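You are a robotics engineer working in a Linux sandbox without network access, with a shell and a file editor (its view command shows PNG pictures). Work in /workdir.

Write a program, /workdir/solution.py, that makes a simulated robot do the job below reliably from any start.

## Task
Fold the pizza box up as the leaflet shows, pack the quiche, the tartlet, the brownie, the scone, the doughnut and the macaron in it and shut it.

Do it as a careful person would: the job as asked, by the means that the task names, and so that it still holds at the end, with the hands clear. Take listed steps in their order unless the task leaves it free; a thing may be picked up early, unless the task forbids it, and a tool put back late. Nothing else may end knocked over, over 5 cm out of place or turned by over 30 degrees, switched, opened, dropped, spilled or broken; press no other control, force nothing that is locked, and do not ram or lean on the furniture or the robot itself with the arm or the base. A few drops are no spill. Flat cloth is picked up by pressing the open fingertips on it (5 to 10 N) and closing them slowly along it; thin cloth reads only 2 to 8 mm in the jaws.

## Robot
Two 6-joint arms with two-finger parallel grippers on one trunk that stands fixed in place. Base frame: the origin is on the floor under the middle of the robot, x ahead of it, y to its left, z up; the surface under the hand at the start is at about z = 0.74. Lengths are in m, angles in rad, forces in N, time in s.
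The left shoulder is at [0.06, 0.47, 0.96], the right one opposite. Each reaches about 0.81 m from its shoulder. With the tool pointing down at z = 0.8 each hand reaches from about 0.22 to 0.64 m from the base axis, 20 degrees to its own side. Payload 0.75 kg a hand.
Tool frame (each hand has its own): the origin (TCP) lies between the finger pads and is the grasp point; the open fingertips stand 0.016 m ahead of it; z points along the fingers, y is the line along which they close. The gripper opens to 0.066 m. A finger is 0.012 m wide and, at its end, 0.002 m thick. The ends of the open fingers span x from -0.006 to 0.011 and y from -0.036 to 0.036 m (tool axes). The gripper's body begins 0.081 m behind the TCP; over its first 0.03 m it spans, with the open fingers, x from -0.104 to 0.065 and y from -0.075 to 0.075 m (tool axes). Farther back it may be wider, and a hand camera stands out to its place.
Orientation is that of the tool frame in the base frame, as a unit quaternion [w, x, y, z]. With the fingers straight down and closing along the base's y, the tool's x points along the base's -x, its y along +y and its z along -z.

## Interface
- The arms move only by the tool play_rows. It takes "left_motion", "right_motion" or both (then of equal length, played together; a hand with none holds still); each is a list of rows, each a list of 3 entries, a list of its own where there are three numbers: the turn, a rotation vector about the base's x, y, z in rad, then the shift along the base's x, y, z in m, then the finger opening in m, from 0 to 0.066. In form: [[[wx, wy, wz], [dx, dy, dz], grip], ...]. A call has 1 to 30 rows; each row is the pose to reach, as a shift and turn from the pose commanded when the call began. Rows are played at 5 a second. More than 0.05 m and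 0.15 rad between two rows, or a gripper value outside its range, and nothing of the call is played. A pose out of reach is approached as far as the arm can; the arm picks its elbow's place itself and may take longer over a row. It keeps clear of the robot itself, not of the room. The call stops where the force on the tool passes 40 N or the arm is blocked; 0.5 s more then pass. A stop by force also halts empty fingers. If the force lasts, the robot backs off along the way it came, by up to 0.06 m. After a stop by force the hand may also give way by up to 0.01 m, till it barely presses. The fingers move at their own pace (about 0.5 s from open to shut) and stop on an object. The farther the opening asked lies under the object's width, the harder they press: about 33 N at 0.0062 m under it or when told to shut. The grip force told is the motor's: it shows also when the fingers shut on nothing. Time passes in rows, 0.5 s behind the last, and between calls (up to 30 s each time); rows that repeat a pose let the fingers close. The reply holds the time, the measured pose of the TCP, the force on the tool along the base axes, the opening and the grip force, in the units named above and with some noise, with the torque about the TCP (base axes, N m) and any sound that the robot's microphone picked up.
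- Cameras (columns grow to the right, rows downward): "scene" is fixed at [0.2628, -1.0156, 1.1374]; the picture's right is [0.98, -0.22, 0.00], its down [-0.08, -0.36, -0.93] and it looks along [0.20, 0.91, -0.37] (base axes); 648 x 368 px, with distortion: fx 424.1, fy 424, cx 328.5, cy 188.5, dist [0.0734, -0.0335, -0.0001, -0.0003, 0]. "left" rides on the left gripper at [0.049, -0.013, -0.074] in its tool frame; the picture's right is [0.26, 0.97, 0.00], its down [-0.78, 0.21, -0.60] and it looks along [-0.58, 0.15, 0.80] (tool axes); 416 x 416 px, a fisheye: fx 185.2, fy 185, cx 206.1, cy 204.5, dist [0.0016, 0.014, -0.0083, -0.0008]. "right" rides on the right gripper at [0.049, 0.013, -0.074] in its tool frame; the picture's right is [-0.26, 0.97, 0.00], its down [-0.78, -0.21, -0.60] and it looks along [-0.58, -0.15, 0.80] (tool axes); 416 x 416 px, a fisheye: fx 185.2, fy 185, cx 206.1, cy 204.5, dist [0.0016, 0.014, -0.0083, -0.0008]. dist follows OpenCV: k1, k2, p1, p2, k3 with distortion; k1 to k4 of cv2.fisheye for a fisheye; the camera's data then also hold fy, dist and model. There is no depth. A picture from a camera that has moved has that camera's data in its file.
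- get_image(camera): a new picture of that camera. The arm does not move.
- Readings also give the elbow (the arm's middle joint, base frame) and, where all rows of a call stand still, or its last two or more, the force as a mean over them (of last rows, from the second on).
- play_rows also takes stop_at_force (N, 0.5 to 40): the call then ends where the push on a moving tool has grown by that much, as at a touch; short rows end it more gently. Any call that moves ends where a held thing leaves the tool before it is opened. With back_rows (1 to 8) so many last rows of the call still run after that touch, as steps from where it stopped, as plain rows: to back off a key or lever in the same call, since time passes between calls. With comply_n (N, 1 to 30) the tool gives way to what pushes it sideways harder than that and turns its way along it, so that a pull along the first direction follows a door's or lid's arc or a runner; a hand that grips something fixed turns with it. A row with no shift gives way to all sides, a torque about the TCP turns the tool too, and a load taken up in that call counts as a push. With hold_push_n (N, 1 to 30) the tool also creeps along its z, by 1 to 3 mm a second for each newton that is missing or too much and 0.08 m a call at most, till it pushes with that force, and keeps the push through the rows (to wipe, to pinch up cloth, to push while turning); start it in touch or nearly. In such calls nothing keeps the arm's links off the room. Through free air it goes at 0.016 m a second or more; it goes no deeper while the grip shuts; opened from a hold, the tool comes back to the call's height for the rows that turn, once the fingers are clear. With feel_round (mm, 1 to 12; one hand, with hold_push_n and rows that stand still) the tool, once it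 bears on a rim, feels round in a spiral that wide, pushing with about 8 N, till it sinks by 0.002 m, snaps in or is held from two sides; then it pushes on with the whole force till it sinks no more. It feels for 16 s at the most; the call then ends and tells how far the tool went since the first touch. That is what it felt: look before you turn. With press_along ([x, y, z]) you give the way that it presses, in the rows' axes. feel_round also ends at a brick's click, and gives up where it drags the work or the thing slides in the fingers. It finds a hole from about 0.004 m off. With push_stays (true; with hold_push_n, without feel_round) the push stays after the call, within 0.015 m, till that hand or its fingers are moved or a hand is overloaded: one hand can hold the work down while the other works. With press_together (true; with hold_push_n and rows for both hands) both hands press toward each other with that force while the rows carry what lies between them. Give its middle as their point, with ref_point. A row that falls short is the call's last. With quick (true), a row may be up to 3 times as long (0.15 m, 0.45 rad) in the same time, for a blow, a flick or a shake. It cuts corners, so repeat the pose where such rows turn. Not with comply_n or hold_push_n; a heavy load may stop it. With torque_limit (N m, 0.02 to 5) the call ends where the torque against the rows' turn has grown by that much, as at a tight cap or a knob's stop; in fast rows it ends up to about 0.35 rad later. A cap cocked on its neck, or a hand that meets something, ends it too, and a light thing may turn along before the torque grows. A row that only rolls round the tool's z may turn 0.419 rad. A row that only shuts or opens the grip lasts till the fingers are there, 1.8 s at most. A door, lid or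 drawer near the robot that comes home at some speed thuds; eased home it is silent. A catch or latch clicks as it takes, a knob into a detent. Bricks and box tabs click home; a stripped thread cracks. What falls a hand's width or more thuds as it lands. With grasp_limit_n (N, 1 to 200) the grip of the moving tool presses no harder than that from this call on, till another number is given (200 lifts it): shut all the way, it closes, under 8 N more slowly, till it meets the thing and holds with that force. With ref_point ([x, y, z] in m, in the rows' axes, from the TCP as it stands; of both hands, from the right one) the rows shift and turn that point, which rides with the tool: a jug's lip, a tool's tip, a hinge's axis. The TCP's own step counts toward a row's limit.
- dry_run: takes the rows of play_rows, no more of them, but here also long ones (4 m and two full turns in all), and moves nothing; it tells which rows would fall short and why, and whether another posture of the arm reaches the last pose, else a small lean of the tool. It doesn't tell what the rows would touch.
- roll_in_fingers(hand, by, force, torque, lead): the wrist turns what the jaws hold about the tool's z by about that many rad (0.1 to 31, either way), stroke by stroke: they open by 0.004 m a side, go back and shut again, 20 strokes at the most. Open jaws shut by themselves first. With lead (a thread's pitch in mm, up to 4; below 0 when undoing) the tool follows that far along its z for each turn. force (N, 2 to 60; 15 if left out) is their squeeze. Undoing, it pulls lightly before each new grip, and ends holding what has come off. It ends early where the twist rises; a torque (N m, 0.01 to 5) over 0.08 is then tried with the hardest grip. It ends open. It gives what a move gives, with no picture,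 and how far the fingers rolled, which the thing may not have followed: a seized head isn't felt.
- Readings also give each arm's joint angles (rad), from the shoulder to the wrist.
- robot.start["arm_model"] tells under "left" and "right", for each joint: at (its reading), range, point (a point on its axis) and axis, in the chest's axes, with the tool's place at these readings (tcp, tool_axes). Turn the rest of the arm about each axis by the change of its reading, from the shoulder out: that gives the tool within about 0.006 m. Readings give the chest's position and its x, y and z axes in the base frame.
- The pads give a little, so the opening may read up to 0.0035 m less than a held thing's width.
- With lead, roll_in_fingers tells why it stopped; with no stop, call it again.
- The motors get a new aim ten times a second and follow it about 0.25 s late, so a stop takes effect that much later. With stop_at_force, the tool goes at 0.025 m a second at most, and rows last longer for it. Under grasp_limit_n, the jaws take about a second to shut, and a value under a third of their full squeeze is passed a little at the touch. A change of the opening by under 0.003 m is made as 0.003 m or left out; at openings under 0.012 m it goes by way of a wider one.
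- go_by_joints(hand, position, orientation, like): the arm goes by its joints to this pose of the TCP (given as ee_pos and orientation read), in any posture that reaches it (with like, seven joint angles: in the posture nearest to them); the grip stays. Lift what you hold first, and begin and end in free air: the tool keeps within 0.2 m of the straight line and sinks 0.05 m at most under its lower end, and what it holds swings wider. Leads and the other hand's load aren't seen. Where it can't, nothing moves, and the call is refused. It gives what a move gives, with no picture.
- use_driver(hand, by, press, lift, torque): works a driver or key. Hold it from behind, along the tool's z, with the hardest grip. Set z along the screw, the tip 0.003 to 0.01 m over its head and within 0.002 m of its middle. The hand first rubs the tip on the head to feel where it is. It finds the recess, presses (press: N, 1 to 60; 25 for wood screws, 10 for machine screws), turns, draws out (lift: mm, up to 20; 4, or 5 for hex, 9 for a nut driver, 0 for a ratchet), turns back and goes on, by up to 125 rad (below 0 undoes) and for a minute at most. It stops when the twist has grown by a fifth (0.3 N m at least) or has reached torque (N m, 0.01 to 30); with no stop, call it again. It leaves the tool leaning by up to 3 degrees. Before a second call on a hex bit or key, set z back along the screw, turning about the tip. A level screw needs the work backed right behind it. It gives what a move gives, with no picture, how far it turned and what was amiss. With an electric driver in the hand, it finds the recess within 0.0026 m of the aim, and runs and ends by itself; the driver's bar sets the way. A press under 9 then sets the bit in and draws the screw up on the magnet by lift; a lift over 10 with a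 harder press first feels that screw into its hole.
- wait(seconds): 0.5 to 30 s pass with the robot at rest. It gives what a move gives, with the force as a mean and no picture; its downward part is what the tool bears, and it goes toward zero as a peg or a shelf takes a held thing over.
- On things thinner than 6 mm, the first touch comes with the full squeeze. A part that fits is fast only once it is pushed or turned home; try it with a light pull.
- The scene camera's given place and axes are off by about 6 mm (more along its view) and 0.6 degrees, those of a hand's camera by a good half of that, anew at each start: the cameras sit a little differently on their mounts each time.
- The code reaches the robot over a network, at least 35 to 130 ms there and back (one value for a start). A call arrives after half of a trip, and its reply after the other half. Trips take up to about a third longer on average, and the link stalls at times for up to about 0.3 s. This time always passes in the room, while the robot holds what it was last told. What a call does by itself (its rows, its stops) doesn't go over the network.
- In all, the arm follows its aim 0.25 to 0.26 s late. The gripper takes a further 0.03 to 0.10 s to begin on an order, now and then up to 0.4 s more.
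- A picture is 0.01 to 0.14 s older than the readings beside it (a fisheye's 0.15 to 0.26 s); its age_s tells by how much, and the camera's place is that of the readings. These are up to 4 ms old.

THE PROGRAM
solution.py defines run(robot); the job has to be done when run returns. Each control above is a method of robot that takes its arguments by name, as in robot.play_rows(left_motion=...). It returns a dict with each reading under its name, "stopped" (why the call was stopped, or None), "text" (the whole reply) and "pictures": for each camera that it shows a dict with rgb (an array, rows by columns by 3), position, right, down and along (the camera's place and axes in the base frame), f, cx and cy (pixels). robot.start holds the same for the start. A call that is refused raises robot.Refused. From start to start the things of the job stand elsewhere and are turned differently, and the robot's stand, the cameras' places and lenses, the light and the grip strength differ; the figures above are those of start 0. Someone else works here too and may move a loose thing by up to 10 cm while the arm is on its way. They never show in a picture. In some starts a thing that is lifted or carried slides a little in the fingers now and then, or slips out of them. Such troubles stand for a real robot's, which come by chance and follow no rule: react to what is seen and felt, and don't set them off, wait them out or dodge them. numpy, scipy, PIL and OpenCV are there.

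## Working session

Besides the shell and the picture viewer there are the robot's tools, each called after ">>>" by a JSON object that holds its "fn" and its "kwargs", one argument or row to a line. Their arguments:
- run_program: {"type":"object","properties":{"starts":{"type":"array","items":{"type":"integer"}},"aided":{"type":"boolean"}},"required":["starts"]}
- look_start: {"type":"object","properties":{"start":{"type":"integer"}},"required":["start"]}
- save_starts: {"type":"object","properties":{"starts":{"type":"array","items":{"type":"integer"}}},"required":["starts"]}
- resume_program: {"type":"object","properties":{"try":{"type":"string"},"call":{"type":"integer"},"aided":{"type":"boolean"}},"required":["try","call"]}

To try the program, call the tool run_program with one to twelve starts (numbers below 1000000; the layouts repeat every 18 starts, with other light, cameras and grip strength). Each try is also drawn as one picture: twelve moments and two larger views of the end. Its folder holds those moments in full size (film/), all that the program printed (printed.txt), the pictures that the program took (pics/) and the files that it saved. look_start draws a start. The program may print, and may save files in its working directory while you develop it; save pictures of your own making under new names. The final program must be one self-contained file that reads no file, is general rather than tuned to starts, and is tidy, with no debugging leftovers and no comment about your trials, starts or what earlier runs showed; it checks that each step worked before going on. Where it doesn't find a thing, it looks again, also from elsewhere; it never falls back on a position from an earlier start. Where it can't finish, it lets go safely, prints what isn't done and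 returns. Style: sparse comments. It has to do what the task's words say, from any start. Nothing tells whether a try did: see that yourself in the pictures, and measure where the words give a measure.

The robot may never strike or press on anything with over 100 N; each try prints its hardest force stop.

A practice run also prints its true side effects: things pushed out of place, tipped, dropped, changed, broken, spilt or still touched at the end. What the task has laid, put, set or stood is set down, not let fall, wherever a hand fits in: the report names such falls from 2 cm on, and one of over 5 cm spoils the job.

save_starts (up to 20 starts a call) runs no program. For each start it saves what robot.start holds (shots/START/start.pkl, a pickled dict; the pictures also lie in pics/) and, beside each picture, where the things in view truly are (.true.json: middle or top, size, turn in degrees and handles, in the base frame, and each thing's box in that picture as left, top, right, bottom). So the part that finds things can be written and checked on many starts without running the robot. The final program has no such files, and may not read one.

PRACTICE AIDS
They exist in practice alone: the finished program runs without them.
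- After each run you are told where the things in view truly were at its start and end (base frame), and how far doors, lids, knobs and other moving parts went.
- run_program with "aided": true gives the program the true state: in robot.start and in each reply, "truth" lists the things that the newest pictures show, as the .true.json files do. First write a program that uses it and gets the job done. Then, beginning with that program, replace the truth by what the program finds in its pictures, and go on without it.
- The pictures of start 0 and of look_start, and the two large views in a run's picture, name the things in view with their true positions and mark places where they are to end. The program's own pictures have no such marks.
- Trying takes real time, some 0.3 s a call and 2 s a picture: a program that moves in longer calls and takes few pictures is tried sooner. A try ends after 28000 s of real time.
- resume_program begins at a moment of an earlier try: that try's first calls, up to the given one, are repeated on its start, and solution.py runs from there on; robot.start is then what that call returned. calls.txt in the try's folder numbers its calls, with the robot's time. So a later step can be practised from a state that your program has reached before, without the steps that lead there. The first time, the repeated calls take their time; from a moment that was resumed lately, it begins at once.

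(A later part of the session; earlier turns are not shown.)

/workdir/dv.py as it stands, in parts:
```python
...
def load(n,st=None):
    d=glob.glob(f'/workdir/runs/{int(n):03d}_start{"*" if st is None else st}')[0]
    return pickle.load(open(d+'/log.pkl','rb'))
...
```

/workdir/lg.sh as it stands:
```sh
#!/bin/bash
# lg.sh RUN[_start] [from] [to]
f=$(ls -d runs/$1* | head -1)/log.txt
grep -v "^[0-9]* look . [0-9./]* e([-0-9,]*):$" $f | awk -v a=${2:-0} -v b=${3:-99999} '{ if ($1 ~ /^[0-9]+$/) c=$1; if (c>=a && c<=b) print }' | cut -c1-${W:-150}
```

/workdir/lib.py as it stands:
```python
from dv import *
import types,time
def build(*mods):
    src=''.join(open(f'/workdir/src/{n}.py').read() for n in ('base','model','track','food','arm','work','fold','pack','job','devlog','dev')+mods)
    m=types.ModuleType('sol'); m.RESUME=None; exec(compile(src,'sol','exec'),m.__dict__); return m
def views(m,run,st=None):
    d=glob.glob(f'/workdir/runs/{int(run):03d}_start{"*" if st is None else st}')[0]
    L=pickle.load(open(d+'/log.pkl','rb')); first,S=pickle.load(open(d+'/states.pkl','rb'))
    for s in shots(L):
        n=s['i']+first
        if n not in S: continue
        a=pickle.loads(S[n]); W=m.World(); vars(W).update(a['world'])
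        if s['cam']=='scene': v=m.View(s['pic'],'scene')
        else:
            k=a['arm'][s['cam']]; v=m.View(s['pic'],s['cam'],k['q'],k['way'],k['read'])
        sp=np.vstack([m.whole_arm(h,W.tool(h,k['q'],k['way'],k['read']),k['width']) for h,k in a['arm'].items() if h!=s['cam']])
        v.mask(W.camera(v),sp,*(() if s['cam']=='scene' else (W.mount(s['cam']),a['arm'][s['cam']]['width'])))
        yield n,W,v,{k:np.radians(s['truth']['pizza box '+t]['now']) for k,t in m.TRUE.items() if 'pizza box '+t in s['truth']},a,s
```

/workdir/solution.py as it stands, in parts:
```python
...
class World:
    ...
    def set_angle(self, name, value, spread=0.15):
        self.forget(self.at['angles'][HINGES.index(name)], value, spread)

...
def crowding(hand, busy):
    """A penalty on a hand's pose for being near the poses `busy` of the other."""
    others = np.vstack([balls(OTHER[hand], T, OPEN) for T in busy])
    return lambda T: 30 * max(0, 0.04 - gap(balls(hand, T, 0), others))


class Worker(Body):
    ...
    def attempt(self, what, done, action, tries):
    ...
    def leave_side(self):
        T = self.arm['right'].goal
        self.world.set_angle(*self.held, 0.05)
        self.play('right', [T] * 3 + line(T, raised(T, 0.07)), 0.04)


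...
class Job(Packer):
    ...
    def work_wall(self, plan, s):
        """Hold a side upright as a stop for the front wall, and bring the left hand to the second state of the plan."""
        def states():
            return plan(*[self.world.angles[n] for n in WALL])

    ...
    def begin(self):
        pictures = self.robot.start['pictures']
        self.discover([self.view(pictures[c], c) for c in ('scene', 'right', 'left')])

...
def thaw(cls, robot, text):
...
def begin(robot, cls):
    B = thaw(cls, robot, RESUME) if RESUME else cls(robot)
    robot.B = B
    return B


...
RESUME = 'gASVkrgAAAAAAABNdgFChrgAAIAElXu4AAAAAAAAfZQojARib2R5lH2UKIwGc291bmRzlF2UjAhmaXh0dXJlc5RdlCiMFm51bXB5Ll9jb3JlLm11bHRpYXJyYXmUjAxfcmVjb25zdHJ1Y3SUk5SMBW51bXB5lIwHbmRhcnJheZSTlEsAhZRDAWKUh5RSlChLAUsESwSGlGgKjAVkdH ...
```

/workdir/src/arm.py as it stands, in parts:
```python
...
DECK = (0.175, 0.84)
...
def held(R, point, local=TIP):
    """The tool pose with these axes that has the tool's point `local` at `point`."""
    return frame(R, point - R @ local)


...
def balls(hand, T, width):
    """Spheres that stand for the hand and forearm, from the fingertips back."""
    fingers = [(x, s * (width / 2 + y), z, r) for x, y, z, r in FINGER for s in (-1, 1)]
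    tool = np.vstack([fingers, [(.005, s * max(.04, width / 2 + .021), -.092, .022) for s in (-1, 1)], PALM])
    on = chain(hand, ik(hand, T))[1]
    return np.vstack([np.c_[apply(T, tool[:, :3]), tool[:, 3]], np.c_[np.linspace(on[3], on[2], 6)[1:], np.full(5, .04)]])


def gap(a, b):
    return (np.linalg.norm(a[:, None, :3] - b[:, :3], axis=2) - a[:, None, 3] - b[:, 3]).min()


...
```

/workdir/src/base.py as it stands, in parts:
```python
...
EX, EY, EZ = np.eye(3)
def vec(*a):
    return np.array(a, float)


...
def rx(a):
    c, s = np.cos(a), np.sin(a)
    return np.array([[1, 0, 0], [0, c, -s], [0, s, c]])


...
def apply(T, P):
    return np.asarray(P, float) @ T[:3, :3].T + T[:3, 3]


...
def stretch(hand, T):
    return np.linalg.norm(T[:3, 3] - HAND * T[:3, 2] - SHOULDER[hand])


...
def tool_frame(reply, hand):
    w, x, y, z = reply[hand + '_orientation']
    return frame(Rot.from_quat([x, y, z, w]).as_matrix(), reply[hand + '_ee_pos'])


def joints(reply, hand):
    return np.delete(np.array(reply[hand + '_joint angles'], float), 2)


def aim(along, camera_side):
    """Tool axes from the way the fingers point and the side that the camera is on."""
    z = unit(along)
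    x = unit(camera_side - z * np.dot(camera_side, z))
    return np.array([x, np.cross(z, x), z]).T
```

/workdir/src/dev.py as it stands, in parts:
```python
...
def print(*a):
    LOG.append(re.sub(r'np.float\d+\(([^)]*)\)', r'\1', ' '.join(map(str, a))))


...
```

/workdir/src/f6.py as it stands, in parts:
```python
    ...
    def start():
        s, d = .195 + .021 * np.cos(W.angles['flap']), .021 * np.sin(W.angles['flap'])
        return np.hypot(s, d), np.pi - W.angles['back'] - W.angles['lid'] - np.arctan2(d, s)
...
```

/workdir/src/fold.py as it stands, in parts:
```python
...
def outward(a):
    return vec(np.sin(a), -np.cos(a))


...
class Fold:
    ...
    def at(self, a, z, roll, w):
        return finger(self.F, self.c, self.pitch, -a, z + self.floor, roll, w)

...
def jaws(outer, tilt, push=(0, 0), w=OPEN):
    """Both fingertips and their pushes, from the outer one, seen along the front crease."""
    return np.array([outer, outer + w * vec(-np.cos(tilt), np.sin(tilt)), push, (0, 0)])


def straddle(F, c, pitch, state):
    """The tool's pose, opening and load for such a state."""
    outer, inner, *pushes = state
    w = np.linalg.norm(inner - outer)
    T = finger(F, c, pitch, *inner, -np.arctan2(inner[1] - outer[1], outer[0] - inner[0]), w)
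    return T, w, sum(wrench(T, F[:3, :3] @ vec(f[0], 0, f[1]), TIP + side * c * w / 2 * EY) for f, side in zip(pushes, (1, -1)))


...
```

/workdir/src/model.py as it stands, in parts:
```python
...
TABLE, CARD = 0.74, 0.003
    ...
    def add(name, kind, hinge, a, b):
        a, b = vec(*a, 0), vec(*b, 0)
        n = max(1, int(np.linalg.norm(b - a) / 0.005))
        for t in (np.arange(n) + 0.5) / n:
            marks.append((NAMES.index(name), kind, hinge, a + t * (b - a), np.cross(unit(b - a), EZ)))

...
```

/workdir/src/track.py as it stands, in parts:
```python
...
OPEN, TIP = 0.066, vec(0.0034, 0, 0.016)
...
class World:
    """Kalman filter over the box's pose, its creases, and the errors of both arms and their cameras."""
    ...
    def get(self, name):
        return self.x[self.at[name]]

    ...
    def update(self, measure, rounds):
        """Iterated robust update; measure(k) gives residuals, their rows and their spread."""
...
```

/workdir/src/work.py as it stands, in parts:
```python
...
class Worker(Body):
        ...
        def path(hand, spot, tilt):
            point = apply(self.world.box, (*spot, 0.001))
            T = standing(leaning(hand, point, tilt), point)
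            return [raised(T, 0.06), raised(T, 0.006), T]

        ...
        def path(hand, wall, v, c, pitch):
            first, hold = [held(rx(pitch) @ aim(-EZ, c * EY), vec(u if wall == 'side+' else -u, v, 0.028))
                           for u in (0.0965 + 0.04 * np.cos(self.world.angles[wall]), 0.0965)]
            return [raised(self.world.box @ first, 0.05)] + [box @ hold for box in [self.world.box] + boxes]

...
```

```bash
cd /workdir && cat > t38.py <<'E'
from lib import *
m=build()
np.set_printoptions(precision=2,suppress=True,linewidth=170)
mins=[]
for d in sorted(glob.glob('runs/*')):
    try: L=pickle.load(open(d+'/log.pkl','rb'))
    except Exception: continue
    low=9
    for k,e in enumerate(L):
        try: n,kw,r=e[:3]
        except Exception: break
        if not isinstance(r,dict) or 'left_ee_pos' not in r: continue
        t=str(r.get('text',''))
        for h in m.HANDS:
            if h+'_motion' in kw or kw.get('hand')==h:
                T=m.tool_frame(r,h); s=m.stretch(h,T)
                if "robot's body" in t:
                    print(d[5:],k,h,'p',T[:3,3],'z',T[:3,2],'x',T[:3,0],'stretch %.3f'%s,'q',m.joints(r,h))
                else: mins.append((s,d[5:],k,h,T[:3,3],T[:3,2],T[:3,0]))
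mins.sort(key=lambda k:k[0])
seen=set()
for x in mins:
    if x[1] not in seen and len(seen)<8: seen.add(x[1]); print('ok %.3f'%x[0],*x[1:])
E
python3 t38.py
```

```text
014_start15 7 right p [ 0.21 -0.31  0.85] z [-0.01 -0.15 -0.99] x [-0.14 -0.98  0.15] stretch 0.263 q [ 0.9  -0.07  2.44 -0.11  0.9  -0.45]
014_start15 9 right p [ 0.21 -0.31  0.85] z [-0.01 -0.15 -0.99] x [-0.14 -0.98  0.15] stretch 0.262 q [ 0.9  -0.07  2.44 -0.11  0.89 -0.46]
014_start15 10 right p [ 0.22 -0.31  0.83] z [-0.01 -0.16 -0.99] x [-0.07 -0.99  0.16] stretch 0.260 q [ 0.89  0.02  2.45 -0.13  0.81 -0.52]
014_start15 36 left p [ 0.21 -0.04  0.84] z [ 0.06 -0.3  -0.95] x [-0.02  0.95 -0.3 ] stretch 0.475 q [ 1.28  0.57  1.54  0.04  0.73 -0.29]
014_start15 38 left p [ 0.21 -0.04  0.84] z [ 0.06 -0.3  -0.95] x [-0.02  0.95 -0.31] stretch 0.474 q [ 1.28  0.56  1.54  0.04  0.73 -0.29]
014_start15 39 left p [ 0.21 -0.04  0.84] z [ 0.06 -0.3  -0.95] x [-0.02  0.95 -0.31] stretch 0.474 q [ 1.28  0.56  1.54  0.04  0.72 -0.29]
014_start15 41 left p [ 0.23 -0.06  0.8 ] z [ 0.03 -0.29 -0.96] x [ 0.02  0.96 -0.29] stretch 0.499 q [ 1.24  0.72  1.4   0.1   0.74 -0.41]
014_start15 43 left p [ 0.23 -0.1   0.8 ] z [ 0.04 -0.29 -0.96] x [ 0.03  0.96 -0.29] stretch 0.541 q [ 1.26  0.85  1.13  0.07  0.87 -0.37]
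014_start15 44 left p [ 0.23 -0.1   0.8 ] z [ 0.04 -0.29 -0.96] x [ 0.03  0.96 -0.29] stretch 0.541 q [ 1.26  0.85  1.13  0.06  0.87 -0.36]
022_start15 73 right p [ 0.2  -0.2   0.85] z [-0.01 -0.   -1.  ] x [-0.04  1.   -0.  ] stretch 0.314 q [1.08 0.07 2.25 0.02 0.82 2.61]
022_start15 75 right p [ 0.2  -0.2   0.85] z [-0.01  0.01 -1.  ] x [-0.04  1.    0.01] stretch 0.312 q [1.08 0.08 2.26 0.02 0.8  2.61]
022_start15 81 left p [ 0.22 -0.02  0.84] z [ 0.05 -0.15 -0.99] x [-0.3   0.94 -0.15] stretch 0.489 q [ 1.26  0.59  1.46 -0.    0.94  0.  ]
022_start15 83 left p [ 0.21 -0.02  0.79] z [ 0.06 -0.14 -0.99] x [-0.24  0.96 -0.15] stretch 0.484 q [ 1.27  0.68  1.49 -0.02  0.83 -0.04]
022_start15 84 left p [ 0.21 -0.02  0.79] z [ 0.06 -0.14 -0.99] x [-0.24  0.96 -0.15] stretch 0.484 q [ 1.27  0.68  1.49 -0.02  0.83 -0.04]
036_start15 48 right p [ 0.26 -0.39  0.76] z [ 0.05  0.   -1.  ] x [-0.11 -0.99 -0.01] stretch 0.202 q [ 0.38  0.19  2.66 -0.07  0.25 -1.01]
036_start15 57 right p [ 0.23 -0.39  0.77] z [ 0.04 -0.01 -1.  ] x [-0.22 -0.98 -0.  ] stretch 0.186 q [ 0.47  0.11  2.71 -0.1   0.28 -0.78]
036_start15 58 right p [ 0.23 -0.39  0.77] z [ 0.04 -0.01 -1.  ] x [-0.22 -0.98 -0.  ] stretch 0.186 q [ 0.47  0.11  2.71 -0.1   0.28 -0.78]
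036_start15 59 right p [ 0.23 -0.39  0.77] z [ 0.04 -0.01 -1.  ] x [-0.22 -0.98 -0.  ] stretch 0.186 q [ 0.48  0.12  2.71 -0.1   0.28 -0.78]
036_start15 60 right p [ 0.23 -0.39  0.77] z [ 0.03 -0.01 -1.  ] x [-0.22 -0.98  0.  ] stretch 0.188 q [ 0.48  0.12  2.71 -0.09  0.29 -0.79]
036_start15 64 right p [ 0.23 -0.38  0.82] z [ 0.02  0.   -1.  ] x [-0.23 -0.97 -0.01] stretch 0.196 q [ 0.48 -0.14  2.68 -0.01  0.59 -0.85]
036_start15 66 right p [ 0.23 -0.38  0.81] z [ 0.02 -0.   -1.  ] x [-0.23 -0.97 -0.  ] stretch 0.191 q [ 0.49 -0.12  2.7  -0.02  0.54 -0.83]
036_start15 67 right p [ 0.23 -0.38  0.81] z [ 0.02 -0.   -1.  ] x [-0.23 -0.97 -0.  ] stretch 0.191 q [ 0.49 -0.1   2.7  -0.02  0.53 -0.83]
036_start15 68 right p [ 0.23 -0.38  0.81] z [ 0.02 -0.01 -1.  ] x [-0.24 -0.97  0.  ] stretch 0.190 q [ 0.5  -0.1   2.7  -0.03  0.52 -0.81]
036_start15 69 right p [ 0.23 -0.39  0.76] z [-0.06  0.   -1.  ] x [-0.27 -0.96  0.01] stretch 0.194 q [ 0.43  0.15  2.69  0.07  0.35 -0.94]
036_start15 73 right p [ 0.23 -0.38  0.82] z [ 0.02  0.01 -1.  ] x [-0.28 -0.96 -0.01] stretch 0.196 q [ 0.49 -0.16  2.68 -0.    0.61 -0.8 ]
036_start15 75 right p [ 0.23 -0.38  0.81] z [ 0.01  0.01 -1.  ] x [-0.28 -0.96 -0.01] stretch 0.192 q [ 0.49 -0.13  2.69 -0.    0.56 -0.8 ]
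036_start15 76 right p [ 0.22 -0.38  0.81] z [ 0.01  0.01 -1.  ] x [-0.27 -0.96 -0.01] stretch 0.191 q [ 0.49 -0.11  2.7  -0.    0.54 -0.8 ]
036_start15 77 right p [ 0.22 -0.38  0.81] z [ 0.01  0.   -1.  ] x [-0.27 -0.96 -0.  ] stretch 0.190 q [ 0.49 -0.1   2.7  -0.01  0.55 -0.8 ]
036_start15 78 right p [ 0.24 -0.39  0.76] z [-0.06  0.   -1.  ] x [-0.25 -0.97  0.01] stretch 0.206 q [ 0.43  0.18  2.64  0.06  0.37 -0.95]
037_start15 109 right p [ 0.19 -0.66  0.79] z [ 0.16  0.09 -0.98] x [0.59 0.79 0.16] stretch 0.228 q [-1.1   0.1   2.56  0.38  0.51  0.78]
077_start14 331 left p [ 0.33 -0.01  0.83] z [ 0.57 -0.61 -0.55] x [0.82 0.42 0.39] stretch 0.386 q [ 1.17  0.55  1.96 -2.38  0.43  0.56]
077_start14 359 left p [ 0.33 -0.    0.83] z [ 0.57 -0.6  -0.56] x [0.82 0.4  0.4 ] stretch 0.384 q [ 1.16  0.55  1.96 -2.39  0.42  0.55]
077_start14 387 left p [ 0.33 -0.    0.83] z [ 0.58 -0.6  -0.55] x [0.82 0.42 0.4 ] stretch 0.385 q [ 1.16  0.55  1.96 -2.4   0.44  0.57]
077_start14 416 left p [ 0.33 -0.    0.83] z [ 0.57 -0.61 -0.55] x [0.82 0.41 0.4 ] stretch 0.385 q [ 1.17  0.55  1.96 -2.38  0.43  0.56]
077_start14 444 left p [ 0.33 -0.01  0.83] z [ 0.58 -0.61 -0.54] x [0.82 0.42 0.4 ] stretch 0.387 q [ 1.17  0.55  1.95 -2.39  0.44  0.57]
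077_start14 472 left p [ 0.33 -0.    0.83] z [ 0.57 -0.6  -0.55] x [0.82 0.42 0.4 ] stretch 0.385 q [ 1.15  0.55  1.96 -2.4   0.43  0.57]
077_start14 501 left p [ 0.33 -0.01  0.83] z [ 0.57 -0.61 -0.55] x [0.82 0.41 0.39] stretch 0.387 q [ 1.16  0.56  1.95 -2.4   0.43  0.58]
077_start14 531 left p [ 0.33 -0.01  0.83] z [ 0.57 -0.61 -0.55] x [0.82 0.41 0.39] stretch 0.388 q [ 1.16  0.56  1.95 -2.41  0.43  0.59]
088_start2 24 right p [ 0.26 -0.23  0.78] z [ 0.09  0.57 -0.81] x [0.13 0.8  0.58] stretch 0.219 q [0.61 0.26 2.6  1.94 0.47 0.46]
088_start2 46 right p [ 0.26 -0.23  0.79] z [ 0.11  0.58 -0.81] x [0.15 0.79 0.59] stretch 0.216 q [0.62 0.26 2.61 2.   0.47 0.44]
088_start2 76 right p [ 0.25 -0.23  0.78] z [ 0.09  0.58 -0.81] x [0.14 0.8  0.59] stretch 0.215 q [0.62 0.26 2.61 1.96 0.47 0.46]
ok 0.169 014_start15 32 right [ 0.34 -0.34  0.84] [ 0.66  0.28 -0.7 ] [-0.62 -0.31 -0.72]
ok 0.174 056_start3 186 right [ 0.26 -0.36  0.9 ] [ 0.44  0.22 -0.87] [-0.75 -0.44 -0.49]
ok 0.181 036_start15 54 right [ 0.24 -0.4   0.77] [ 0.05  0.12 -0.99] [-0.11 -0.99 -0.12]
ok 0.195 088_start2 78 right [ 0.24 -0.28  0.87] [ 0.07  0.58 -0.81] [0.14 0.8  0.59]
ok 0.207 063_start3 120 right [ 0.26 -0.43  0.87] [ 0.1   0.5  -0.86] [-0.28 -0.81 -0.51]
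ok 0.209 065_start3 41 right [ 0.23 -0.33  0.89] [ 0.53 -0.21 -0.82] [-0.78  0.27 -0.57]
ok 0.211 055_start3 152 right [ 0.23 -0.37  0.78] [-0.03 -0.05 -1.  ] [ 0.01 -1.    0.05]
ok 0.213 072_start7 516 right [ 0.23 -0.31  0.88] [ 0.54 -0.12 -0.83] [-0.78  0.29 -0.55]
```

```bash
cd /workdir && cat > t38.py <<'E'
from lib import *
m=build()
np.set_printoptions(precision=3,suppress=True,linewidth=170)
bad,ok=[],[]
for d in sorted(glob.glob('runs/*')):
    try: L=pickle.load(open(d+'/log.pkl','rb'))
    except Exception: continue
    for k,e in enumerate(L):
        try: n,kw,r=e[:3]
        except Exception: break
        if not isinstance(r,dict) or 'left_ee_pos' not in r: continue
        t=str(r.get('text',''))
        for h in m.HANDS:
            if h+'_motion' in kw or kw.get('hand')==h:
                T=m.tool_frame(r,h)
                if T[0,3]>0.36: continue
                b=m.balls(h,T,r[h+'_grip_width'])[:18]
                (bad if "robot's body" in t else ok).append((d[5:],k,h,b))
pickle.dump((bad,ok),open('deck.pkl','wb'))
for top in (0.84,0.86,0.88):
    g=lambda b:(np.hypot((b[:,0]-0.175).clip(0),(b[:,2]-top).clip(0))-b[:,3])
    B={}
    for d,k,h,b in bad: B.setdefault((d,h),[]).append((round(g(b).min()*1e3),int(g(b).argmin())))
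    print(top,{k:(min(v),max(v)) for k,v in B.items()})
    O=sorted((g(b).min(),d,k,h,g(b).argmin(),b[g(b).argmin()]) for d,k,h,b in ok)
    seen=set()
    for x in O:
        if x[1] not in seen and len(seen)<7: seen.add(x[1]); print('  ok %.0f'%(x[0]*1e3),*x[1:])
E
python3 t38.py
```

```text
0.84 {('014_start15', 'right'): ((-3, 3), (0, 1)), ('014_start15', 'left'): ((-11, 6), (11, 6)), ('022_start15', 'right'): ((-3, 0), (-3, 0)), ('022_start15', 'left'): ((1, 6), (26, 2)), ('036_start15', 'right'): ((-2, 9), (10, 9)), ('037_start15', 'right'): ((-22, 6), (-22, 6)), ('077_start14', 'left'): ((-1, 12), (1, 12)), ('088_start2', 'right'): ((16, 8), (19, 8))}
  ok -22 037_start15 111 right 6 [ 0.156 -0.639  0.804  0.022]
  ok -13 009_start11 31 right 10 [ 0.187 -0.192  0.834  0.025]
  ok -10 014_start15 40 left 6 [ 0.185 -0.045  0.847  0.022]
  ok -4 022_start15 72 right 0 [ 0.163 -0.203  0.842  0.006]
  ok -2 036_start15 56 right 9 [ 0.185 -0.381  0.857  0.022]
  ok 2 017_start15 29 left 12 [ 0.207 -0.049  0.838  0.03 ]
  ok 4 012_start15 83 right 7 [ 0.2   -0.165  0.848  0.022]
0.86 {('014_start15', 'right'): ((-11, 5), (-9, 3)), ('014_start15', 'left'): ((-14, 4), (7, 8)), ('022_start15', 'right'): ((-10, 2), (-10, 2)), ('022_start15', 'left'): ((-4, 8), (17, 4)), ('036_start15', 'right'): ((-12, 9), (9, 9)), ('037_start15', 'right'): ((-22, 6), (-22, 6)), ('077_start14', 'left'): ((-13, 12), (-8, 12)), ('088_start2', 'right'): ((9, 8), (13, 8))}
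  ok -30 037_start15 114 right 12 [ 0.129 -0.732  0.852  0.03 ]
  ok -19 009_start11 28 right 10 [ 0.178 -0.195  0.866  0.025]
  ok -12 014_start15 40 left 6 [ 0.185 -0.045  0.847  0.022]
  ok -12 036_start15 56 right 9 [ 0.185 -0.381  0.857  0.022]
  ok -10 022_start15 72 right 2 [ 0.16  -0.204  0.857  0.01 ]
  ok -4 077_start0 591 right 1 [ 0.177 -0.074  0.858  0.006]
  ok 2 055_start3 152 right 9 [ 0.197 -0.371  0.869  0.022]
0.88 {('014_start15', 'right'): ((-20, 7), (-15, 5)), ('014_start15', 'left'): ((-20, 6), (-8, 8)), ('022_start15', 'right'): ((-15, 4), (-15, 4)), ('022_start15', 'left'): ((-22, 8), (7, 6)), ('036_start15', 'right'): ((-12, 9), (9, 9)), ('037_start15', 'right'): ((-24, 17), (-24, 17)), ('077_start14', 'left'): ((-14, 12), (-8, 12)), ('088_start2', 'right'): ((9, 8), (13, 8))}
  ok -35 037_start15 114 right 13 [ 0.176 -0.667  0.88   0.036]
  ok -22 009_start11 28 right 10 [ 0.178 -0.195  0.866  0.025]
  ok -16 014_start15 42 left 8 [ 0.177 -0.069  0.886  0.022]
  ok -15 022_start15 72 right 4 [ 0.157 -0.206  0.875  0.015]
  ok -14 077_start14 329 left 12 [0.186 0.025 0.891 0.03 ]
  ok -14 036_start15 71 right 7 [ 0.183 -0.369  0.875  0.022]
  ok -7 077_start0 591 right 3 [ 0.178 -0.081  0.871  0.01 ]
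```

```bash
cd /workdir && python3 - <<'E'
import sys
sys.path.insert(0,'/workdir'); from ed import sub
sub('arm','''def strain(hand, poses):''','''def deck_gap(spheres):
    return (np.hypot((spheres[:, 0] - DECK[0]).clip(0), (spheres[:, 2] - DECK[1]).clip(0)) - spheres[:, 3]).min()


def strain(hand, poses):''')
sub('arm','''                    (0.45 - q[4]) / 0.4, 0 if last is None else (np.abs(q - last).max() - 0.3) / 0.5)''',
'''                    (0.45 - q[4]) / 0.4, 0 if last is None else (np.abs(q - last).max() - 0.3) / 0.5,
                    (0.016 - deck_gap(np.c_[apply(T, BULK[:, :3]), BULK[:, 3]])) / 0.013)''')
sub('arm','''DECK = (0.175, 0.84)
''','''DECK = (0.175, 0.84)
FINGER = np.array([(.003, .003, .008, .006), (.002, .006, -.007, .010), (0, .009, -.025, .015), (0, .012, -.048, .022)])
PALM = np.array([(.05, 0, -.08, .025), (-.083, 0, -.115, .03), (-.045, 0, -.125, .025), (0, 0, -.13, .036), (0, 0, -.17, .04),
                 (0, 0, -.21, .04), (.005, .02, -.095, .026), (.005, -.02, -.095, .026)])
BULK = np.vstack([PALM[:2], [(.005, s * .055, -.092, .022) for s in (-1, 1)]])
''')
sub('arm','''FINGER = np.array([(.003, .003, .008, .006), (.002, .006, -.007, .010), (0, .009, -.025, .015), (0, .012, -.048, .022)])
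PALM = np.array([(.05, 0, -.08, .025), (-.045, 0, -.125, .025), (-.083, 0, -.115, .03), (0, 0, -.13, .036), (0, 0, -.17, .04),
                 (0, 0, -.21, .04), (.005, .02, -.095, .026), (.005, -.02, -.095, .026)])


''','')
sub('arm','''        x, z, r = spheres[:, 0], spheres[:, 2], spheres[:, 3]
''','')
sub('arm','''[(z - r).min() - TABLE, (np.hypot((x - DECK[0]).clip(0), (z - DECK[1]).clip(0)) - r).min()]''','''[(spheres[:, 2] - spheres[:, 3]).min() - TABLE, deck_gap(spheres)]''')
E
cat > t39.py <<'E'
from lib import *
m=build(); globals().update({k:v for k,v in vars(m).items() if not k.startswith('__')})
np.set_printoptions(precision=2,suppress=True,linewidth=170)
def crease(box,s):
    W=World(); W.x[W.at['box']]=box
    return W,W.crease('front',s)
for name,plan,box,ang,ss in (('raise',raising,(0.36,-0.168,-0.15),(0,0,0),(-0.072,-0.05)),('roll',rolling,(0.38,-0.14,0),(1.05,0.55,0.02),(-0.06,-0.03,0))):
  for s in ss:
    W,F=crease(box,s)
    opts=[]
    for c,p in product((-1,1),np.arange(-0.6,0.61,0.1)):
        P=[straddle(F,c,p,st)[0] for st in plan(*ang)[::2]]
        st=strain('left',P); opts.append((st+3*max(0,st-.9)+abs(p),st,c,p,P))
    opts.sort(key=lambda k:k[0])
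    for cost,st,c,p,P in opts[:1]+[o for o in opts if o[2]!=opts[0][2]][:1]:
        print(name,s,'left c',c,'p %.1f strain %.2f'%(p,st))
        others=np.vstack([balls('left',T,OPEN) for T in P])
        for wall in (-1,1):
          for c2 in (-1,1):
            print('   side',wall,'c',c2,*['| v%.2f:'%v+' '.join('%.0f/%.1f'%(1e3*gap(balls('right',T,0),others),strain('right',[T])) for T in [W.box@held(rx(pp)@aim(-EZ,c2*EY),vec(wall*.0965,v,.028)) for pp in (0,.15,.3)]) for v in (-.02,-.05)])
E
python3 t39.py
```

```text
(no output)
```

```bash
cd /workdir && sed -i 's/^m=build(); globals().*/m=build(); globals().update({k:v for k,v in vars(m).items() if not k.startswith("__") and k!="print"})/' t39.py && python3 t39.py
```

```text
raise -0.072 left c -1 p -0.2 strain 0.54
   side -1 c -1 | v-0.02:-31/0.0 -43/0.0 -38/0.3 | v-0.05:-35/0.0 -33/0.0 -25/0.3
   side -1 c 1 | v-0.02:-21/0.1 -29/0.0 -24/0.3 | v-0.05:-20/0.0 -11/0.0 2/0.4
   side 1 c -1 | v-0.02:82/0.0 84/0.0 89/0.0 | v-0.05:86/0.0 92/0.0 101/0.0
   side 1 c 1 | v-0.02:87/0.0 98/0.0 109/0.0 | v-0.05:108/0.0 116/0.0 124/0.0
raise -0.072 left c 1 p -0.2 strain 0.60
   side -1 c -1 | v-0.02:-32/0.0 -45/0.0 -40/0.3 | v-0.05:-31/0.0 -35/0.0 -27/0.3
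   side -1 c 1 | v-0.02:-16/0.1 -23/0.0 -19/0.3 | v-0.05:-15/0.0 -7/0.0 5/0.4
   side 1 c -1 | v-0.02:57/0.0 57/0.0 63/0.0 | v-0.05:64/0.0 69/0.0 79/0.0
   side 1 c 1 | v-0.02:78/0.0 93/0.0 99/0.0 | v-0.05:100/0.0 109/0.0 117/0.0
raise -0.05 left c -1 p -0.3 strain 0.57
   side -1 c -1 | v-0.02:-26/0.0 -35/0.0 -29/0.3 | v-0.05:-26/0.0 -27/0.0 -21/0.3
   side -1 c 1 | v-0.02:-16/0.1 -16/0.0 -13/0.3 | v-0.05:-10/0.0 -3/0.0 8/0.4
   side 1 c -1 | v-0.02:71/0.0 73/0.0 79/0.0 | v-0.05:75/0.0 81/0.0 92/0.0
   side 1 c 1 | v-0.02:80/0.0 89/0.0 95/0.0 | v-0.05:94/0.0 102/0.0 111/0.0
raise -0.05 left c 1 p -0.3 strain 0.62
   side -1 c -1 | v-0.02:-32/0.0 -38/0.0 -32/0.3 | v-0.05:-28/0.0 -30/0.0 -23/0.3
   side -1 c 1 | v-0.02:-13/0.1 -9/0.0 -7/0.3 | v-0.05:-4/0.0 2/0.0 12/0.4
   side 1 c -1 | v-0.02:53/0.0 53/0.0 59/0.0 | v-0.05:61/0.0 66/0.0 76/0.0
   side 1 c 1 | v-0.02:74/0.0 83/0.0 89/0.0 | v-0.05:89/0.0 97/0.0 106/0.0
roll -0.06 left c 1 p -0.0 strain 0.48
   side -1 c -1 | v-0.02:-17/0.0 -7/0.0 5/0.0 | v-0.05:-11/0.0 5/0.0 24/0.1
   side -1 c 1 | v-0.02:-0/0.0 7/0.0 19/0.1 | v-0.05:20/0.0 32/0.0 46/0.1
   side 1 c -1 | v-0.02:21/0.0 34/0.0 51/0.0 | v-0.05:40/0.0 56/0.0 75/0.0
   side 1 c 1 | v-0.02:58/0.0 67/0.0 79/0.0 | v-0.05:81/0.0 92/0.0 105/0.0
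roll -0.06 left c -1 p -0.4 strain 2.13
   side -1 c -1 | v-0.02:-40/0.0 -21/0.0 -2/0.0 | v-0.05:-25/0.0 -3/0.0 19/0.1
   side -1 c 1 | v-0.02:-20/0.0 -8/0.0 8/0.1 | v-0.05:8/0.0 22/0.0 38/0.1
   side 1 c -1 | v-0.02:98/0.0 107/0.0 118/0.0 | v-0.05:108/0.0 120/0.0 134/0.0
   side 1 c 1 | v-0.02:116/0.0 124/0.0 133/0.0 | v-0.05:133/0.0 142/0.0 152/0.0
roll -0.03 left c 1 p -0.1 strain 0.59
   side -1 c -1 | v-0.02:1/0.0 14/0.0 23/0.0 | v-0.05:11/0.0 22/0.0 38/0.1
   side -1 c 1 | v-0.02:20/0.0 25/0.0 34/0.1 | v-0.05:36/0.0 45/0.0 57/0.1
   side 1 c -1 | v-0.02:5/0.0 20/0.0 39/0.0 | v-0.05:28/0.0 45/0.0 65/0.0
   side 1 c 1 | v-0.02:50/0.0 60/0.0 72/0.0 | v-0.05:75/0.0 86/0.0 99/0.0
roll -0.03 left c -1 p -0.6 strain 0.94
   side -1 c -1 | v-0.02:-29/0.0 -13/0.0 6/0.0 | v-0.05:-16/0.0 4/0.0 25/0.1
   side -1 c 1 | v-0.02:-21/0.0 -8/0.0 8/0.1 | v-0.05:7/0.0 22/0.0 37/0.1
   side 1 c -1 | v-0.02:90/0.0 99/0.0 111/0.0 | v-0.05:101/0.0 113/0.0 127/0.0
   side 1 c 1 | v-0.02:105/0.0 114/0.0 122/0.0 | v-0.05:122/0.0 132/0.0 142/0.0
roll 0 left c 1 p -0.1 strain 0.84
   side -1 c -1 | v-0.02:15/0.0 34/0.0 48/0.0 | v-0.05:35/0.0 48/0.0 60/0.1
   side -1 c 1 | v-0.02:39/0.0 51/0.0 58/0.1 | v-0.05:59/0.0 67/0.0 76/0.1
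   side 1 c -1 | v-0.02:-13/0.0 6/0.0 28/0.0 | v-0.05:15/0.0 35/0.0 57/0.0
   side 1 c 1 | v-0.02:40/0.0 51/0.0 64/0.0 | v-0.05:67/0.0 77/0.0 88/0.0
roll 0 left c -1 p -0.6 strain 0.90
   side -1 c -1 | v-0.02:-22/0.0 -4/0.0 17/0.0 | v-0.05:1/0.0 16/0.0 34/0.1
   side -1 c 1 | v-0.02:-0/0.0 9/0.0 21/0.1 | v-0.05:20/0.0 32/0.0 46/0.1
   side 1 c -1 | v-0.02:62/0.0 73/0.0 87/0.0 | v-0.05:75/0.0 89/0.0 106/0.0
   side 1 c 1 | v-0.02:82/0.0 92/0.0 101/0.0 | v-0.05:99/0.0 109/0.0 118/0.0
```

```bash
cd /workdir && python3 - <<'E'
import sys
sys.path.insert(0,'/workdir'); from ed import sub
sub('fold','''    lean = 0.42

    def scoop(front):
''','''    def scoop(front):
        lean = np.interp(front, [0.5, 1.2], [0.42, 0.62])
''')
sub('fold','''np.interp(t, [top, 1.2], [lean, 0.3]), -7 * outward(1.55 + t + i))''','''0.7, -7 * outward(1.55 + t + i))''')
sub('fold','''states = [jaws(vec(x + out, z + up), lean) for''','''states = [jaws(vec(x + out, z + up), 0.42) for''')
E
sed -i 's/for wall in (-1,1):/for wall in (-1,):/; s/(-0.06,-0.03,0)/(-0.06,-0.045)/' t39.py; python3 t39.py
```

```text
raise -0.072 left c 1 p -0.0 strain 0.00
   side -1 c -1 | v-0.02:-20/0.0 -21/0.0 -8/0.3 | v-0.05:-21/0.0 -6/0.0 14/0.3
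   side -1 c 1 | v-0.02:-9/0.1 -3/0.0 8/0.3 | v-0.05:6/0.0 19/0.0 33/0.4
raise -0.072 left c -1 p -0.1 strain 0.34
   side -1 c -1 | v-0.02:-27/0.0 -28/0.0 -13/0.3 | v-0.05:-28/0.0 -10/0.0 11/0.3
   side -1 c 1 | v-0.02:-12/0.1 -5/0.0 7/0.3 | v-0.05:6/0.0 19/0.0 33/0.4
raise -0.05 left c 1 p -0.0 strain 0.03
   side -1 c -1 | v-0.02:-16/0.0 -0/0.0 8/0.3 | v-0.05:-0/0.0 10/0.0 26/0.3
   side -1 c 1 | v-0.02:13/0.1 16/0.0 24/0.3 | v-0.05:23/0.0 32/0.0 44/0.4
raise -0.05 left c -1 p -0.2 strain 0.18
   side -1 c -1 | v-0.02:-13/0.0 -15/0.0 -3/0.3 | v-0.05:-14/0.0 -1/0.0 17/0.3
   side -1 c 1 | v-0.02:3/0.1 8/0.0 17/0.3 | v-0.05:19/0.0 29/0.0 42/0.4
roll -0.06 left c 1 p -0.0 strain 0.48
   side -1 c -1 | v-0.02:-17/0.0 -7/0.0 5/0.0 | v-0.05:-11/0.0 5/0.0 24/0.1
   side -1 c 1 | v-0.02:-0/0.0 7/0.0 19/0.1 | v-0.05:20/0.0 32/0.0 46/0.1
roll -0.06 left c -1 p -0.4 strain 2.13
   side -1 c -1 | v-0.02:-40/0.0 -21/0.0 -2/0.0 | v-0.05:-25/0.0 -3/0.0 19/0.1
   side -1 c 1 | v-0.02:-20/0.0 -8/0.0 8/0.1 | v-0.05:8/0.0 22/0.0 38/0.1
roll -0.045 left c 1 p -0.0 strain 0.60
   side -1 c -1 | v-0.02:-4/0.0 5/0.0 16/0.0 | v-0.05:3/0.0 15/0.0 32/0.1
   side -1 c 1 | v-0.02:12/0.0 18/0.0 28/0.1 | v-0.05:29/0.0 40/0.0 52/0.1
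roll -0.045 left c -1 p -0.5 strain 1.52
   side -1 c -1 | v-0.02:-35/0.0 -18/0.0 2/0.0 | v-0.05:-22/0.0 -0/0.0 21/0.1
   side -1 c 1 | v-0.02:-21/0.0 -8/0.0 7/0.1 | v-0.05:7/0.0 22/0.0 37/0.1
```

```bash
cd /workdir && cat mk.py wl.sh t37.py
```

```text
#!/usr/bin/env python3
import sys,glob,pickle,base64,py_compile
args=sys.argv[1:]; res=None
if '-r' in args:
    i=args.index('-r'); run,call=args[i+1],int(args[i+2]); del args[i:i+3]
    d=glob.glob(f'/workdir/runs/{run}*')[0]
    first,st=pickle.load(open(d+'/states.pkl','rb'))
    log=pickle.load(open(d+'/log.pkl','rb'))
    if log[call-first][0]=='play_rows' and call-1 in st:
        a,b=pickle.loads(st[call]),pickle.loads(st[call-1])
        for h in a['arm']:
            for k in ('way','wanted','goal','load','grip','extra'): a['arm'][h][k]=b['arm'][h][k]
        st[call]=pickle.dumps(a)
    res=base64.b64encode(pickle.dumps((call,st[call]))).decode(); print(d)
src=''.join(open(f'/workdir/src/{n}.py').read() for n in ['base','model','track','food','arm','work','fold','pack','job','devlog','dev']+args)
open('/workdir/solution.py','w').write(src+f'\n\nRESUME = {res!r}\n')
py_compile.compile('/workdir/solution.py',doraise=True)
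#!/bin/bash
W=${W:-130} ./lg.sh $1 $2 $3 | grep -v "look r" | sed -E 's/step \(w[0-9]+\)//; s/ w66 g[01]//; s/ F\([-0-9,]*\)//g' | grep -v '^[0-9]* : l([-0-9,]*)$' | head -${N:-100}
import sys, pickle, glob, numpy as np
def go(run, a, b):
    d = glob.glob(f'runs/{run}*')[0]
    log = pickle.load(open(d + '/log.pkl', 'rb'))
    first = pickle.load(open(d + '/states.pkl', 'rb'))[0]
    last = None
    out = []
    for i, (name, kw, r, _) in enumerate(log):
        if not a <= i + first <= b: continue
        t = {k['name']: k for k in r.get('truth', [])}
        v = [t.get('pizza box ' + n, {}).get('now') for n in ('front wall', 'wall top', 'inner wall', 'left side', 'right side', 'left front ear', 'right front ear')]
        if v[1] is None: continue
        if last is None or any(x is not None and y is not None and abs(x - y) > 2 for x, y in zip(v[:3], last[:3])):
            out.append(f'{i + first}: ' + '/'.join('-' if x is None else f'{x:.0f}' for x in v[:3]) + ' s' + ','.join('-' if x is None else f'{x:.0f}' for x in v[3:]))
            last = v
    print(run, ' | '.join(out))
for k in sys.argv[1:]:
    run, a, b = k.split(':')
    go(run, int(a), int(b))
```

```bash
cd /workdir && cat > mk.py <<'E'
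#!/usr/bin/env python3
import sys,glob,pickle,base64,py_compile
args=[a for a in sys.argv[1:] if '@' not in a]; res={}
for spec in [a for a in sys.argv[1:] if '@' in a]:
    run,call=spec.split('@'); call=int(call)
    d=[x for x in glob.glob(f'/workdir/runs/{run}*') if '_' not in run or x.endswith(run)][0]
    first,st=pickle.load(open(d+'/states.pkl','rb'))
    log=pickle.load(open(d+'/log.pkl','rb'))
    if log[call-first][0]=='play_rows' and call-1 in st:
        a,b=pickle.loads(st[call]),pickle.loads(st[call-1])
        for h in a['arm']:
            for k in ('way','wanted','goal','load','grip','extra'): a['arm'][h][k]=b['arm'][h][k]
        st[call]=pickle.dumps(a)
    r=log[call-first][2]
    res[(float(r['clock']),*map(float,r['left_ee_pos']),*map(float,r['right_ee_pos']))]=base64.b64encode(pickle.dumps((call,st[call]))).decode(); print(d,call,r['clock'])
src=''.join(open(f'/workdir/src/{n}.py').read() for n in ['base','model','track','food','arm','work','fold','pack','job','devlog','dev']+args)
open('/workdir/solution.py','w').write(src+f'\n\nRESUME = {res!r}\n')
py_compile.compile('/workdir/solution.py',doraise=True)
E
python3 - <<'E'
import sys
sys.path.insert(0,'/workdir'); from ed import sub
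sub('dev','''    B = thaw(cls, robot, RESUME) if RESUME else cls(robot)
''','''    now = vec(robot.start['clock'], *robot.start['left_ee_pos'], *robot.start['right_ee_pos'])
    B = thaw(cls, robot, RESUME[min(RESUME, key=lambda k: np.abs((now - k) * np.r_[0.01, np.ones(6)]).sum())]) if RESUME and now[0] > 1 else cls(robot)
''')
sub('devlog','''    vars(B).setdefault('slack', 1.0)
''','''    vars(B).setdefault('slack', 1.0)
    vars(B).setdefault('held', None)
    if B.arm['right'].grip > 0: B.held = None
''')
sub('work','''def crowding(hand, busy):''','''def crowding(hand, busy, margin=0.04):''')
sub('work','''max(0, 0.04 - gap(balls(hand, T, 0), others))''','''max(0, margin - gap(balls(hand, T, 0), others))''')
sub('work','''crowded = crowding('right', busy)''','''crowded = crowding('right', busy, 0.022)''')
sub('work','''lambda *k: abs(k[4]) + 5 * abs(k[2]) + crowded(path(*k)[1]), margin=-1)''','''lambda *k: 1.5 * abs(k[4]) + 5 * abs(k[2]) + crowded(path(*k)[1]), margin=-1)''')
sub('work','''        T = self.arm['right'].goal
        self.world.set_angle(*self.held, 0.05)
''','''        T, (wall, angle), self.held = self.arm['right'].goal, self.held, None
        self.world.set_angle(wall, angle, 0.05)
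''')
sub('work','''        arm = self.arm[hand]
        T = arm.pose
        if T[2, 3] < TABLE + 0.07 or''','''        arm = self.arm[hand]
        T = arm.pose
        if hand == 'right' and self.held:
            self.leave_side()
        elif T[2, 3] < TABLE + 0.07 or''')
sub('job','''(-0.03, -0.05, -0.07), path(*how))''','''(-0.04, -0.055), path(*how))''')
sub('job','''self.work_wall(raising, -0.072)''','''self.work_wall(raising)''')
sub('job','''self.work_wall(rolling, -0.06)''','''self.work_wall(rolling)''')
sub('job','''def work_wall(self, plan, s):''','''def work_wall(self, plan, s=-0.06):''')
E
cat > src/x1.py <<'E'


def job(robot):
    B = begin(robot, Job)
    print(B.attempt('locking the front wall', B.wall_locked, B.front_wall, 4))
E
./mk.py x1 077_start0@247 077_start2@374 077_start5@260 077_start14@244
```

```text
Traceback (most recent call last):
  File "/workdir/./mk.py", line 15, in <module>
    res[(float(r['clock']),*map(float,r['left_ee_pos']),*map(float,r['right_ee_pos']))]=base64.b64encode(pickle.dumps((call,st[call]))).decode(); print(d,call,r['clock'])
               ~^^^^^^^^^
KeyError: 'clock'
```

>>> {"fn": "resume_program", "kwargs": {
  "try": "077_start2",
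  "call": 374,
  "aided": true
}}

```text
start 2: the program ran to its end; ended at 797 s after 89 calls; force stops 0; side effects: none; picture: runs/089_start2/film.png
truly, at the start (base frame, m): pizza box middle [0.435, -0.269, 0.741], turned 176.0 degrees; quiche middle [0.49, 0.216, 0.759], turned -126.0 degrees; pizza box inside top [0.434, -0.27, 0.743], turned 176.0 degrees; tartlet middle [0.442, 0.15, 0.759], turned -126.0 degrees; brownie middle [0.557, 0.168, 0.76], turned -126.0 degrees; scone middle [0.509, 0.101, 0.763], turned -126.0 degrees; doughnut middle [0.623, 0.119, 0.761], turned -126.0 degrees; macaron middle [0.575, 0.053, 0.761], turned -126.0 degrees; pizza box right front ear middle [0.322, -0.133, 0.741], turned to -0.0 degrees (shut 90.0, open 0.0); pizza box front wall middle [0.443, -0.142, 0.741], turned to -0.0 degrees (shut 90.0, open 0.0); pizza box wall top middle [0.445, -0.114, 0.741], turned to -0.0 degrees (shut 90.0, open 0.0); pastry board middle [0.533, 0.134, 0.745], turned -126.0 degrees; pizza box inner wall middle [0.447, -0.086, 0.741], turned to 0.0 degrees (shut 90.0, open 0.0); pizza box right side middle [0.313, -0.26, 0.741], turned to 0.0 degrees (shut 90.0, open 0.0); pizza box left front ear middle [0.564, -0.15, 0.741], turned to -0.0 degrees (shut 90.0, open 0.0); pizza box right back ear middle [0.305, -0.386, 0.741], turned to 0.0 degrees (shut 90.0, open 0.0)
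truly, at the end (base frame, m): pizza box middle [0.359, -0.162, 0.741], turned 172.0 degrees; quiche middle [0.49, 0.216, 0.759], turned -126.0 degrees; pizza box inside top [0.359, -0.163, 0.743], turned 172.0 degrees; tartlet middle [0.442, 0.15, 0.759], turned -126.0 degrees; brownie middle [0.557, 0.168, 0.76], turned -126.0 degrees; scone middle [0.509, 0.101, 0.763], turned -126.0 degrees; doughnut middle [0.623, 0.119, 0.761], turned -126.0 degrees; macaron middle [0.575, 0.053, 0.761], turned -126.0 degrees; pizza box right back ear middle [0.265, -0.262, 0.771], turned to 58.7 degrees (shut 90.0, open 0.0); pizza box left back ear middle [0.419, -0.27, 0.772], turned to 89.3 degrees (shut 90.0, open 0.0); pizza box back wall middle [0.341, -0.287, 0.741], turned to 0.0 degrees (shut 90.0, open 0.0); pizza box right front ear middle [0.3, -0.054, 0.773], turned to 88.7 degrees (shut 90.0, open 0.0); pizza box inner wall middle [0.385, 0.019, 0.742], turned to 0.2 degrees (shut 90.0, open 0.0); pizza box wall top middle [0.381, -0.008, 0.742], turned to -0.1 degrees (shut 90.0, open 0.0); pizza box front wall middle [0.377, -0.036, 0.742], turned to 0.1 degrees (shut 90.0, open 0.0); pizza box right side middle [0.258, -0.147, 0.766], turned to 76.4 degrees (shut 90.0, open 0.0)
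truly, parts that move: pizza box right front ear turns from 90 (shut) to 0 (open) degrees: -0 at the start, -0 to 89 on the way, 88.7 at the end; pizza box front wall turns from 90 (shut) to 0 (open) degrees: -0 at the start, -0 to 0.2 on the way, 0.1 at the end; pizza box wall top turns from 90 (shut) to 0 (open) degrees: -0 at the start, -0.2 to -0 on the way, -0.1 at the end; pizza box inner wall turns from 90 (shut) to 0 (open) degrees: 0 at the start, 0 to 0.2 on the way, 0.2 at the end; pizza box right side turns from 90 (shut) to 0 (open) degrees: 0 at the start, 0 to 89.2 on the way, 76.4 at the end; pizza box left front ear turns from 90 (shut) to 0 (open) degrees: -0 at the start, -0 to 90.5 on the way, 90.1 at the end; pizza box right back ear turns from 90 (shut) to 0 (open) degrees: 0 at the start, 0 to 89.9 on the way, 58.7 at the end; pizza box back wall turns from 90 (shut) to 0 (open) degrees: -0.1 at the start, -0.4 to 0.1 on the way, 0 at the end
463 calls, cpu 32
  wall (154, -5.0, 4.0, -1.0) (99, 41.0, 15.0, 1.0)
locking the front wall: row 2 (row 2: the arm would meet the robot's body; short by 0.004 m and 0.0 rad)
  wall (121, -1.0, -4.0, -1.0) (80, 105.0, 81.0, 100.0)
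False
```

```bash
cd /workdir && sed -i "s/(float(r\['clock'\]),\*map/(*map/; s/print(d,call,r\['clock'\])/print(d,call,[k for k in r if 'time' in k or 'clock' in k])/" mk.py && python3 - <<'E'
import sys
sys.path.insert(0,'/workdir'); from ed import sub
sub('dev','''vec(robot.start['clock'], *robot''','''vec(*robot''')
sub('dev','''np.abs((now - k) * np.r_[0.01, np.ones(6)]).sum())]) if RESUME and now[0] > 1 else''','''np.abs(now - k).sum())]) if RESUME else''')
E
./mk.py x1 077_start0@247 077_start2@374 077_start5@260 077_start14@244
```

```text
Traceback (most recent call last):
  File "/workdir/./mk.py", line 15, in <module>
    res[(*map(float,r['left_ee_pos']),*map(float,r['right_ee_pos']))]=base64.b64encode(pickle.dumps((call,st[call]))).decode(); print(d,call,[k for k in r if 'time' in k or 'clock' in k])
                    ~^^^^^^^^^^^^^^^
KeyError: 'left_ee_pos'
```

```bash
cd /workdir && python3 - <<'E'
import sys
s=open('mk.py').read()
s=s.replace("r=log[call-first][2]","r=[e[2] for e in log[:call-first+1] if 'left_ee_pos' in e[2]][-1]")
open('mk.py','w').write(s)
import pickle
L=pickle.load(open('runs/089_start2/log.pkl','rb'))
print([k for k in L[0][2]], L[0][2]['text'][:100])
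E
./mk.py x1 077_start0@247 077_start2@374 077_start5@260 077_start14@244
```

```text
['stopped', 'text', 'clock', 'left_ee_pos', 'left_orientation', 'left_wrist_force', 'left_ft_torque', 'left_grip_width', 'left_finger_force', 'left_joint angles', 'left_elbow', 'right_ee_pos', 'right_orientation', 'right_wrist_force', 'right_ft_torque', 'right_grip_width', 'right_finger_force', 'right_joint angles', 'right_elbow', 'chest position', 'chest axes', 'stops so far', 'taken', 'truth', 'pictures', 'arm_model'] taken
/workdir/runs/077_start0 247 ['clock']
/workdir/runs/077_start2 374 ['clock']
/workdir/runs/077_start5 260 ['clock']
/workdir/runs/077_start14 244 ['clock']
```

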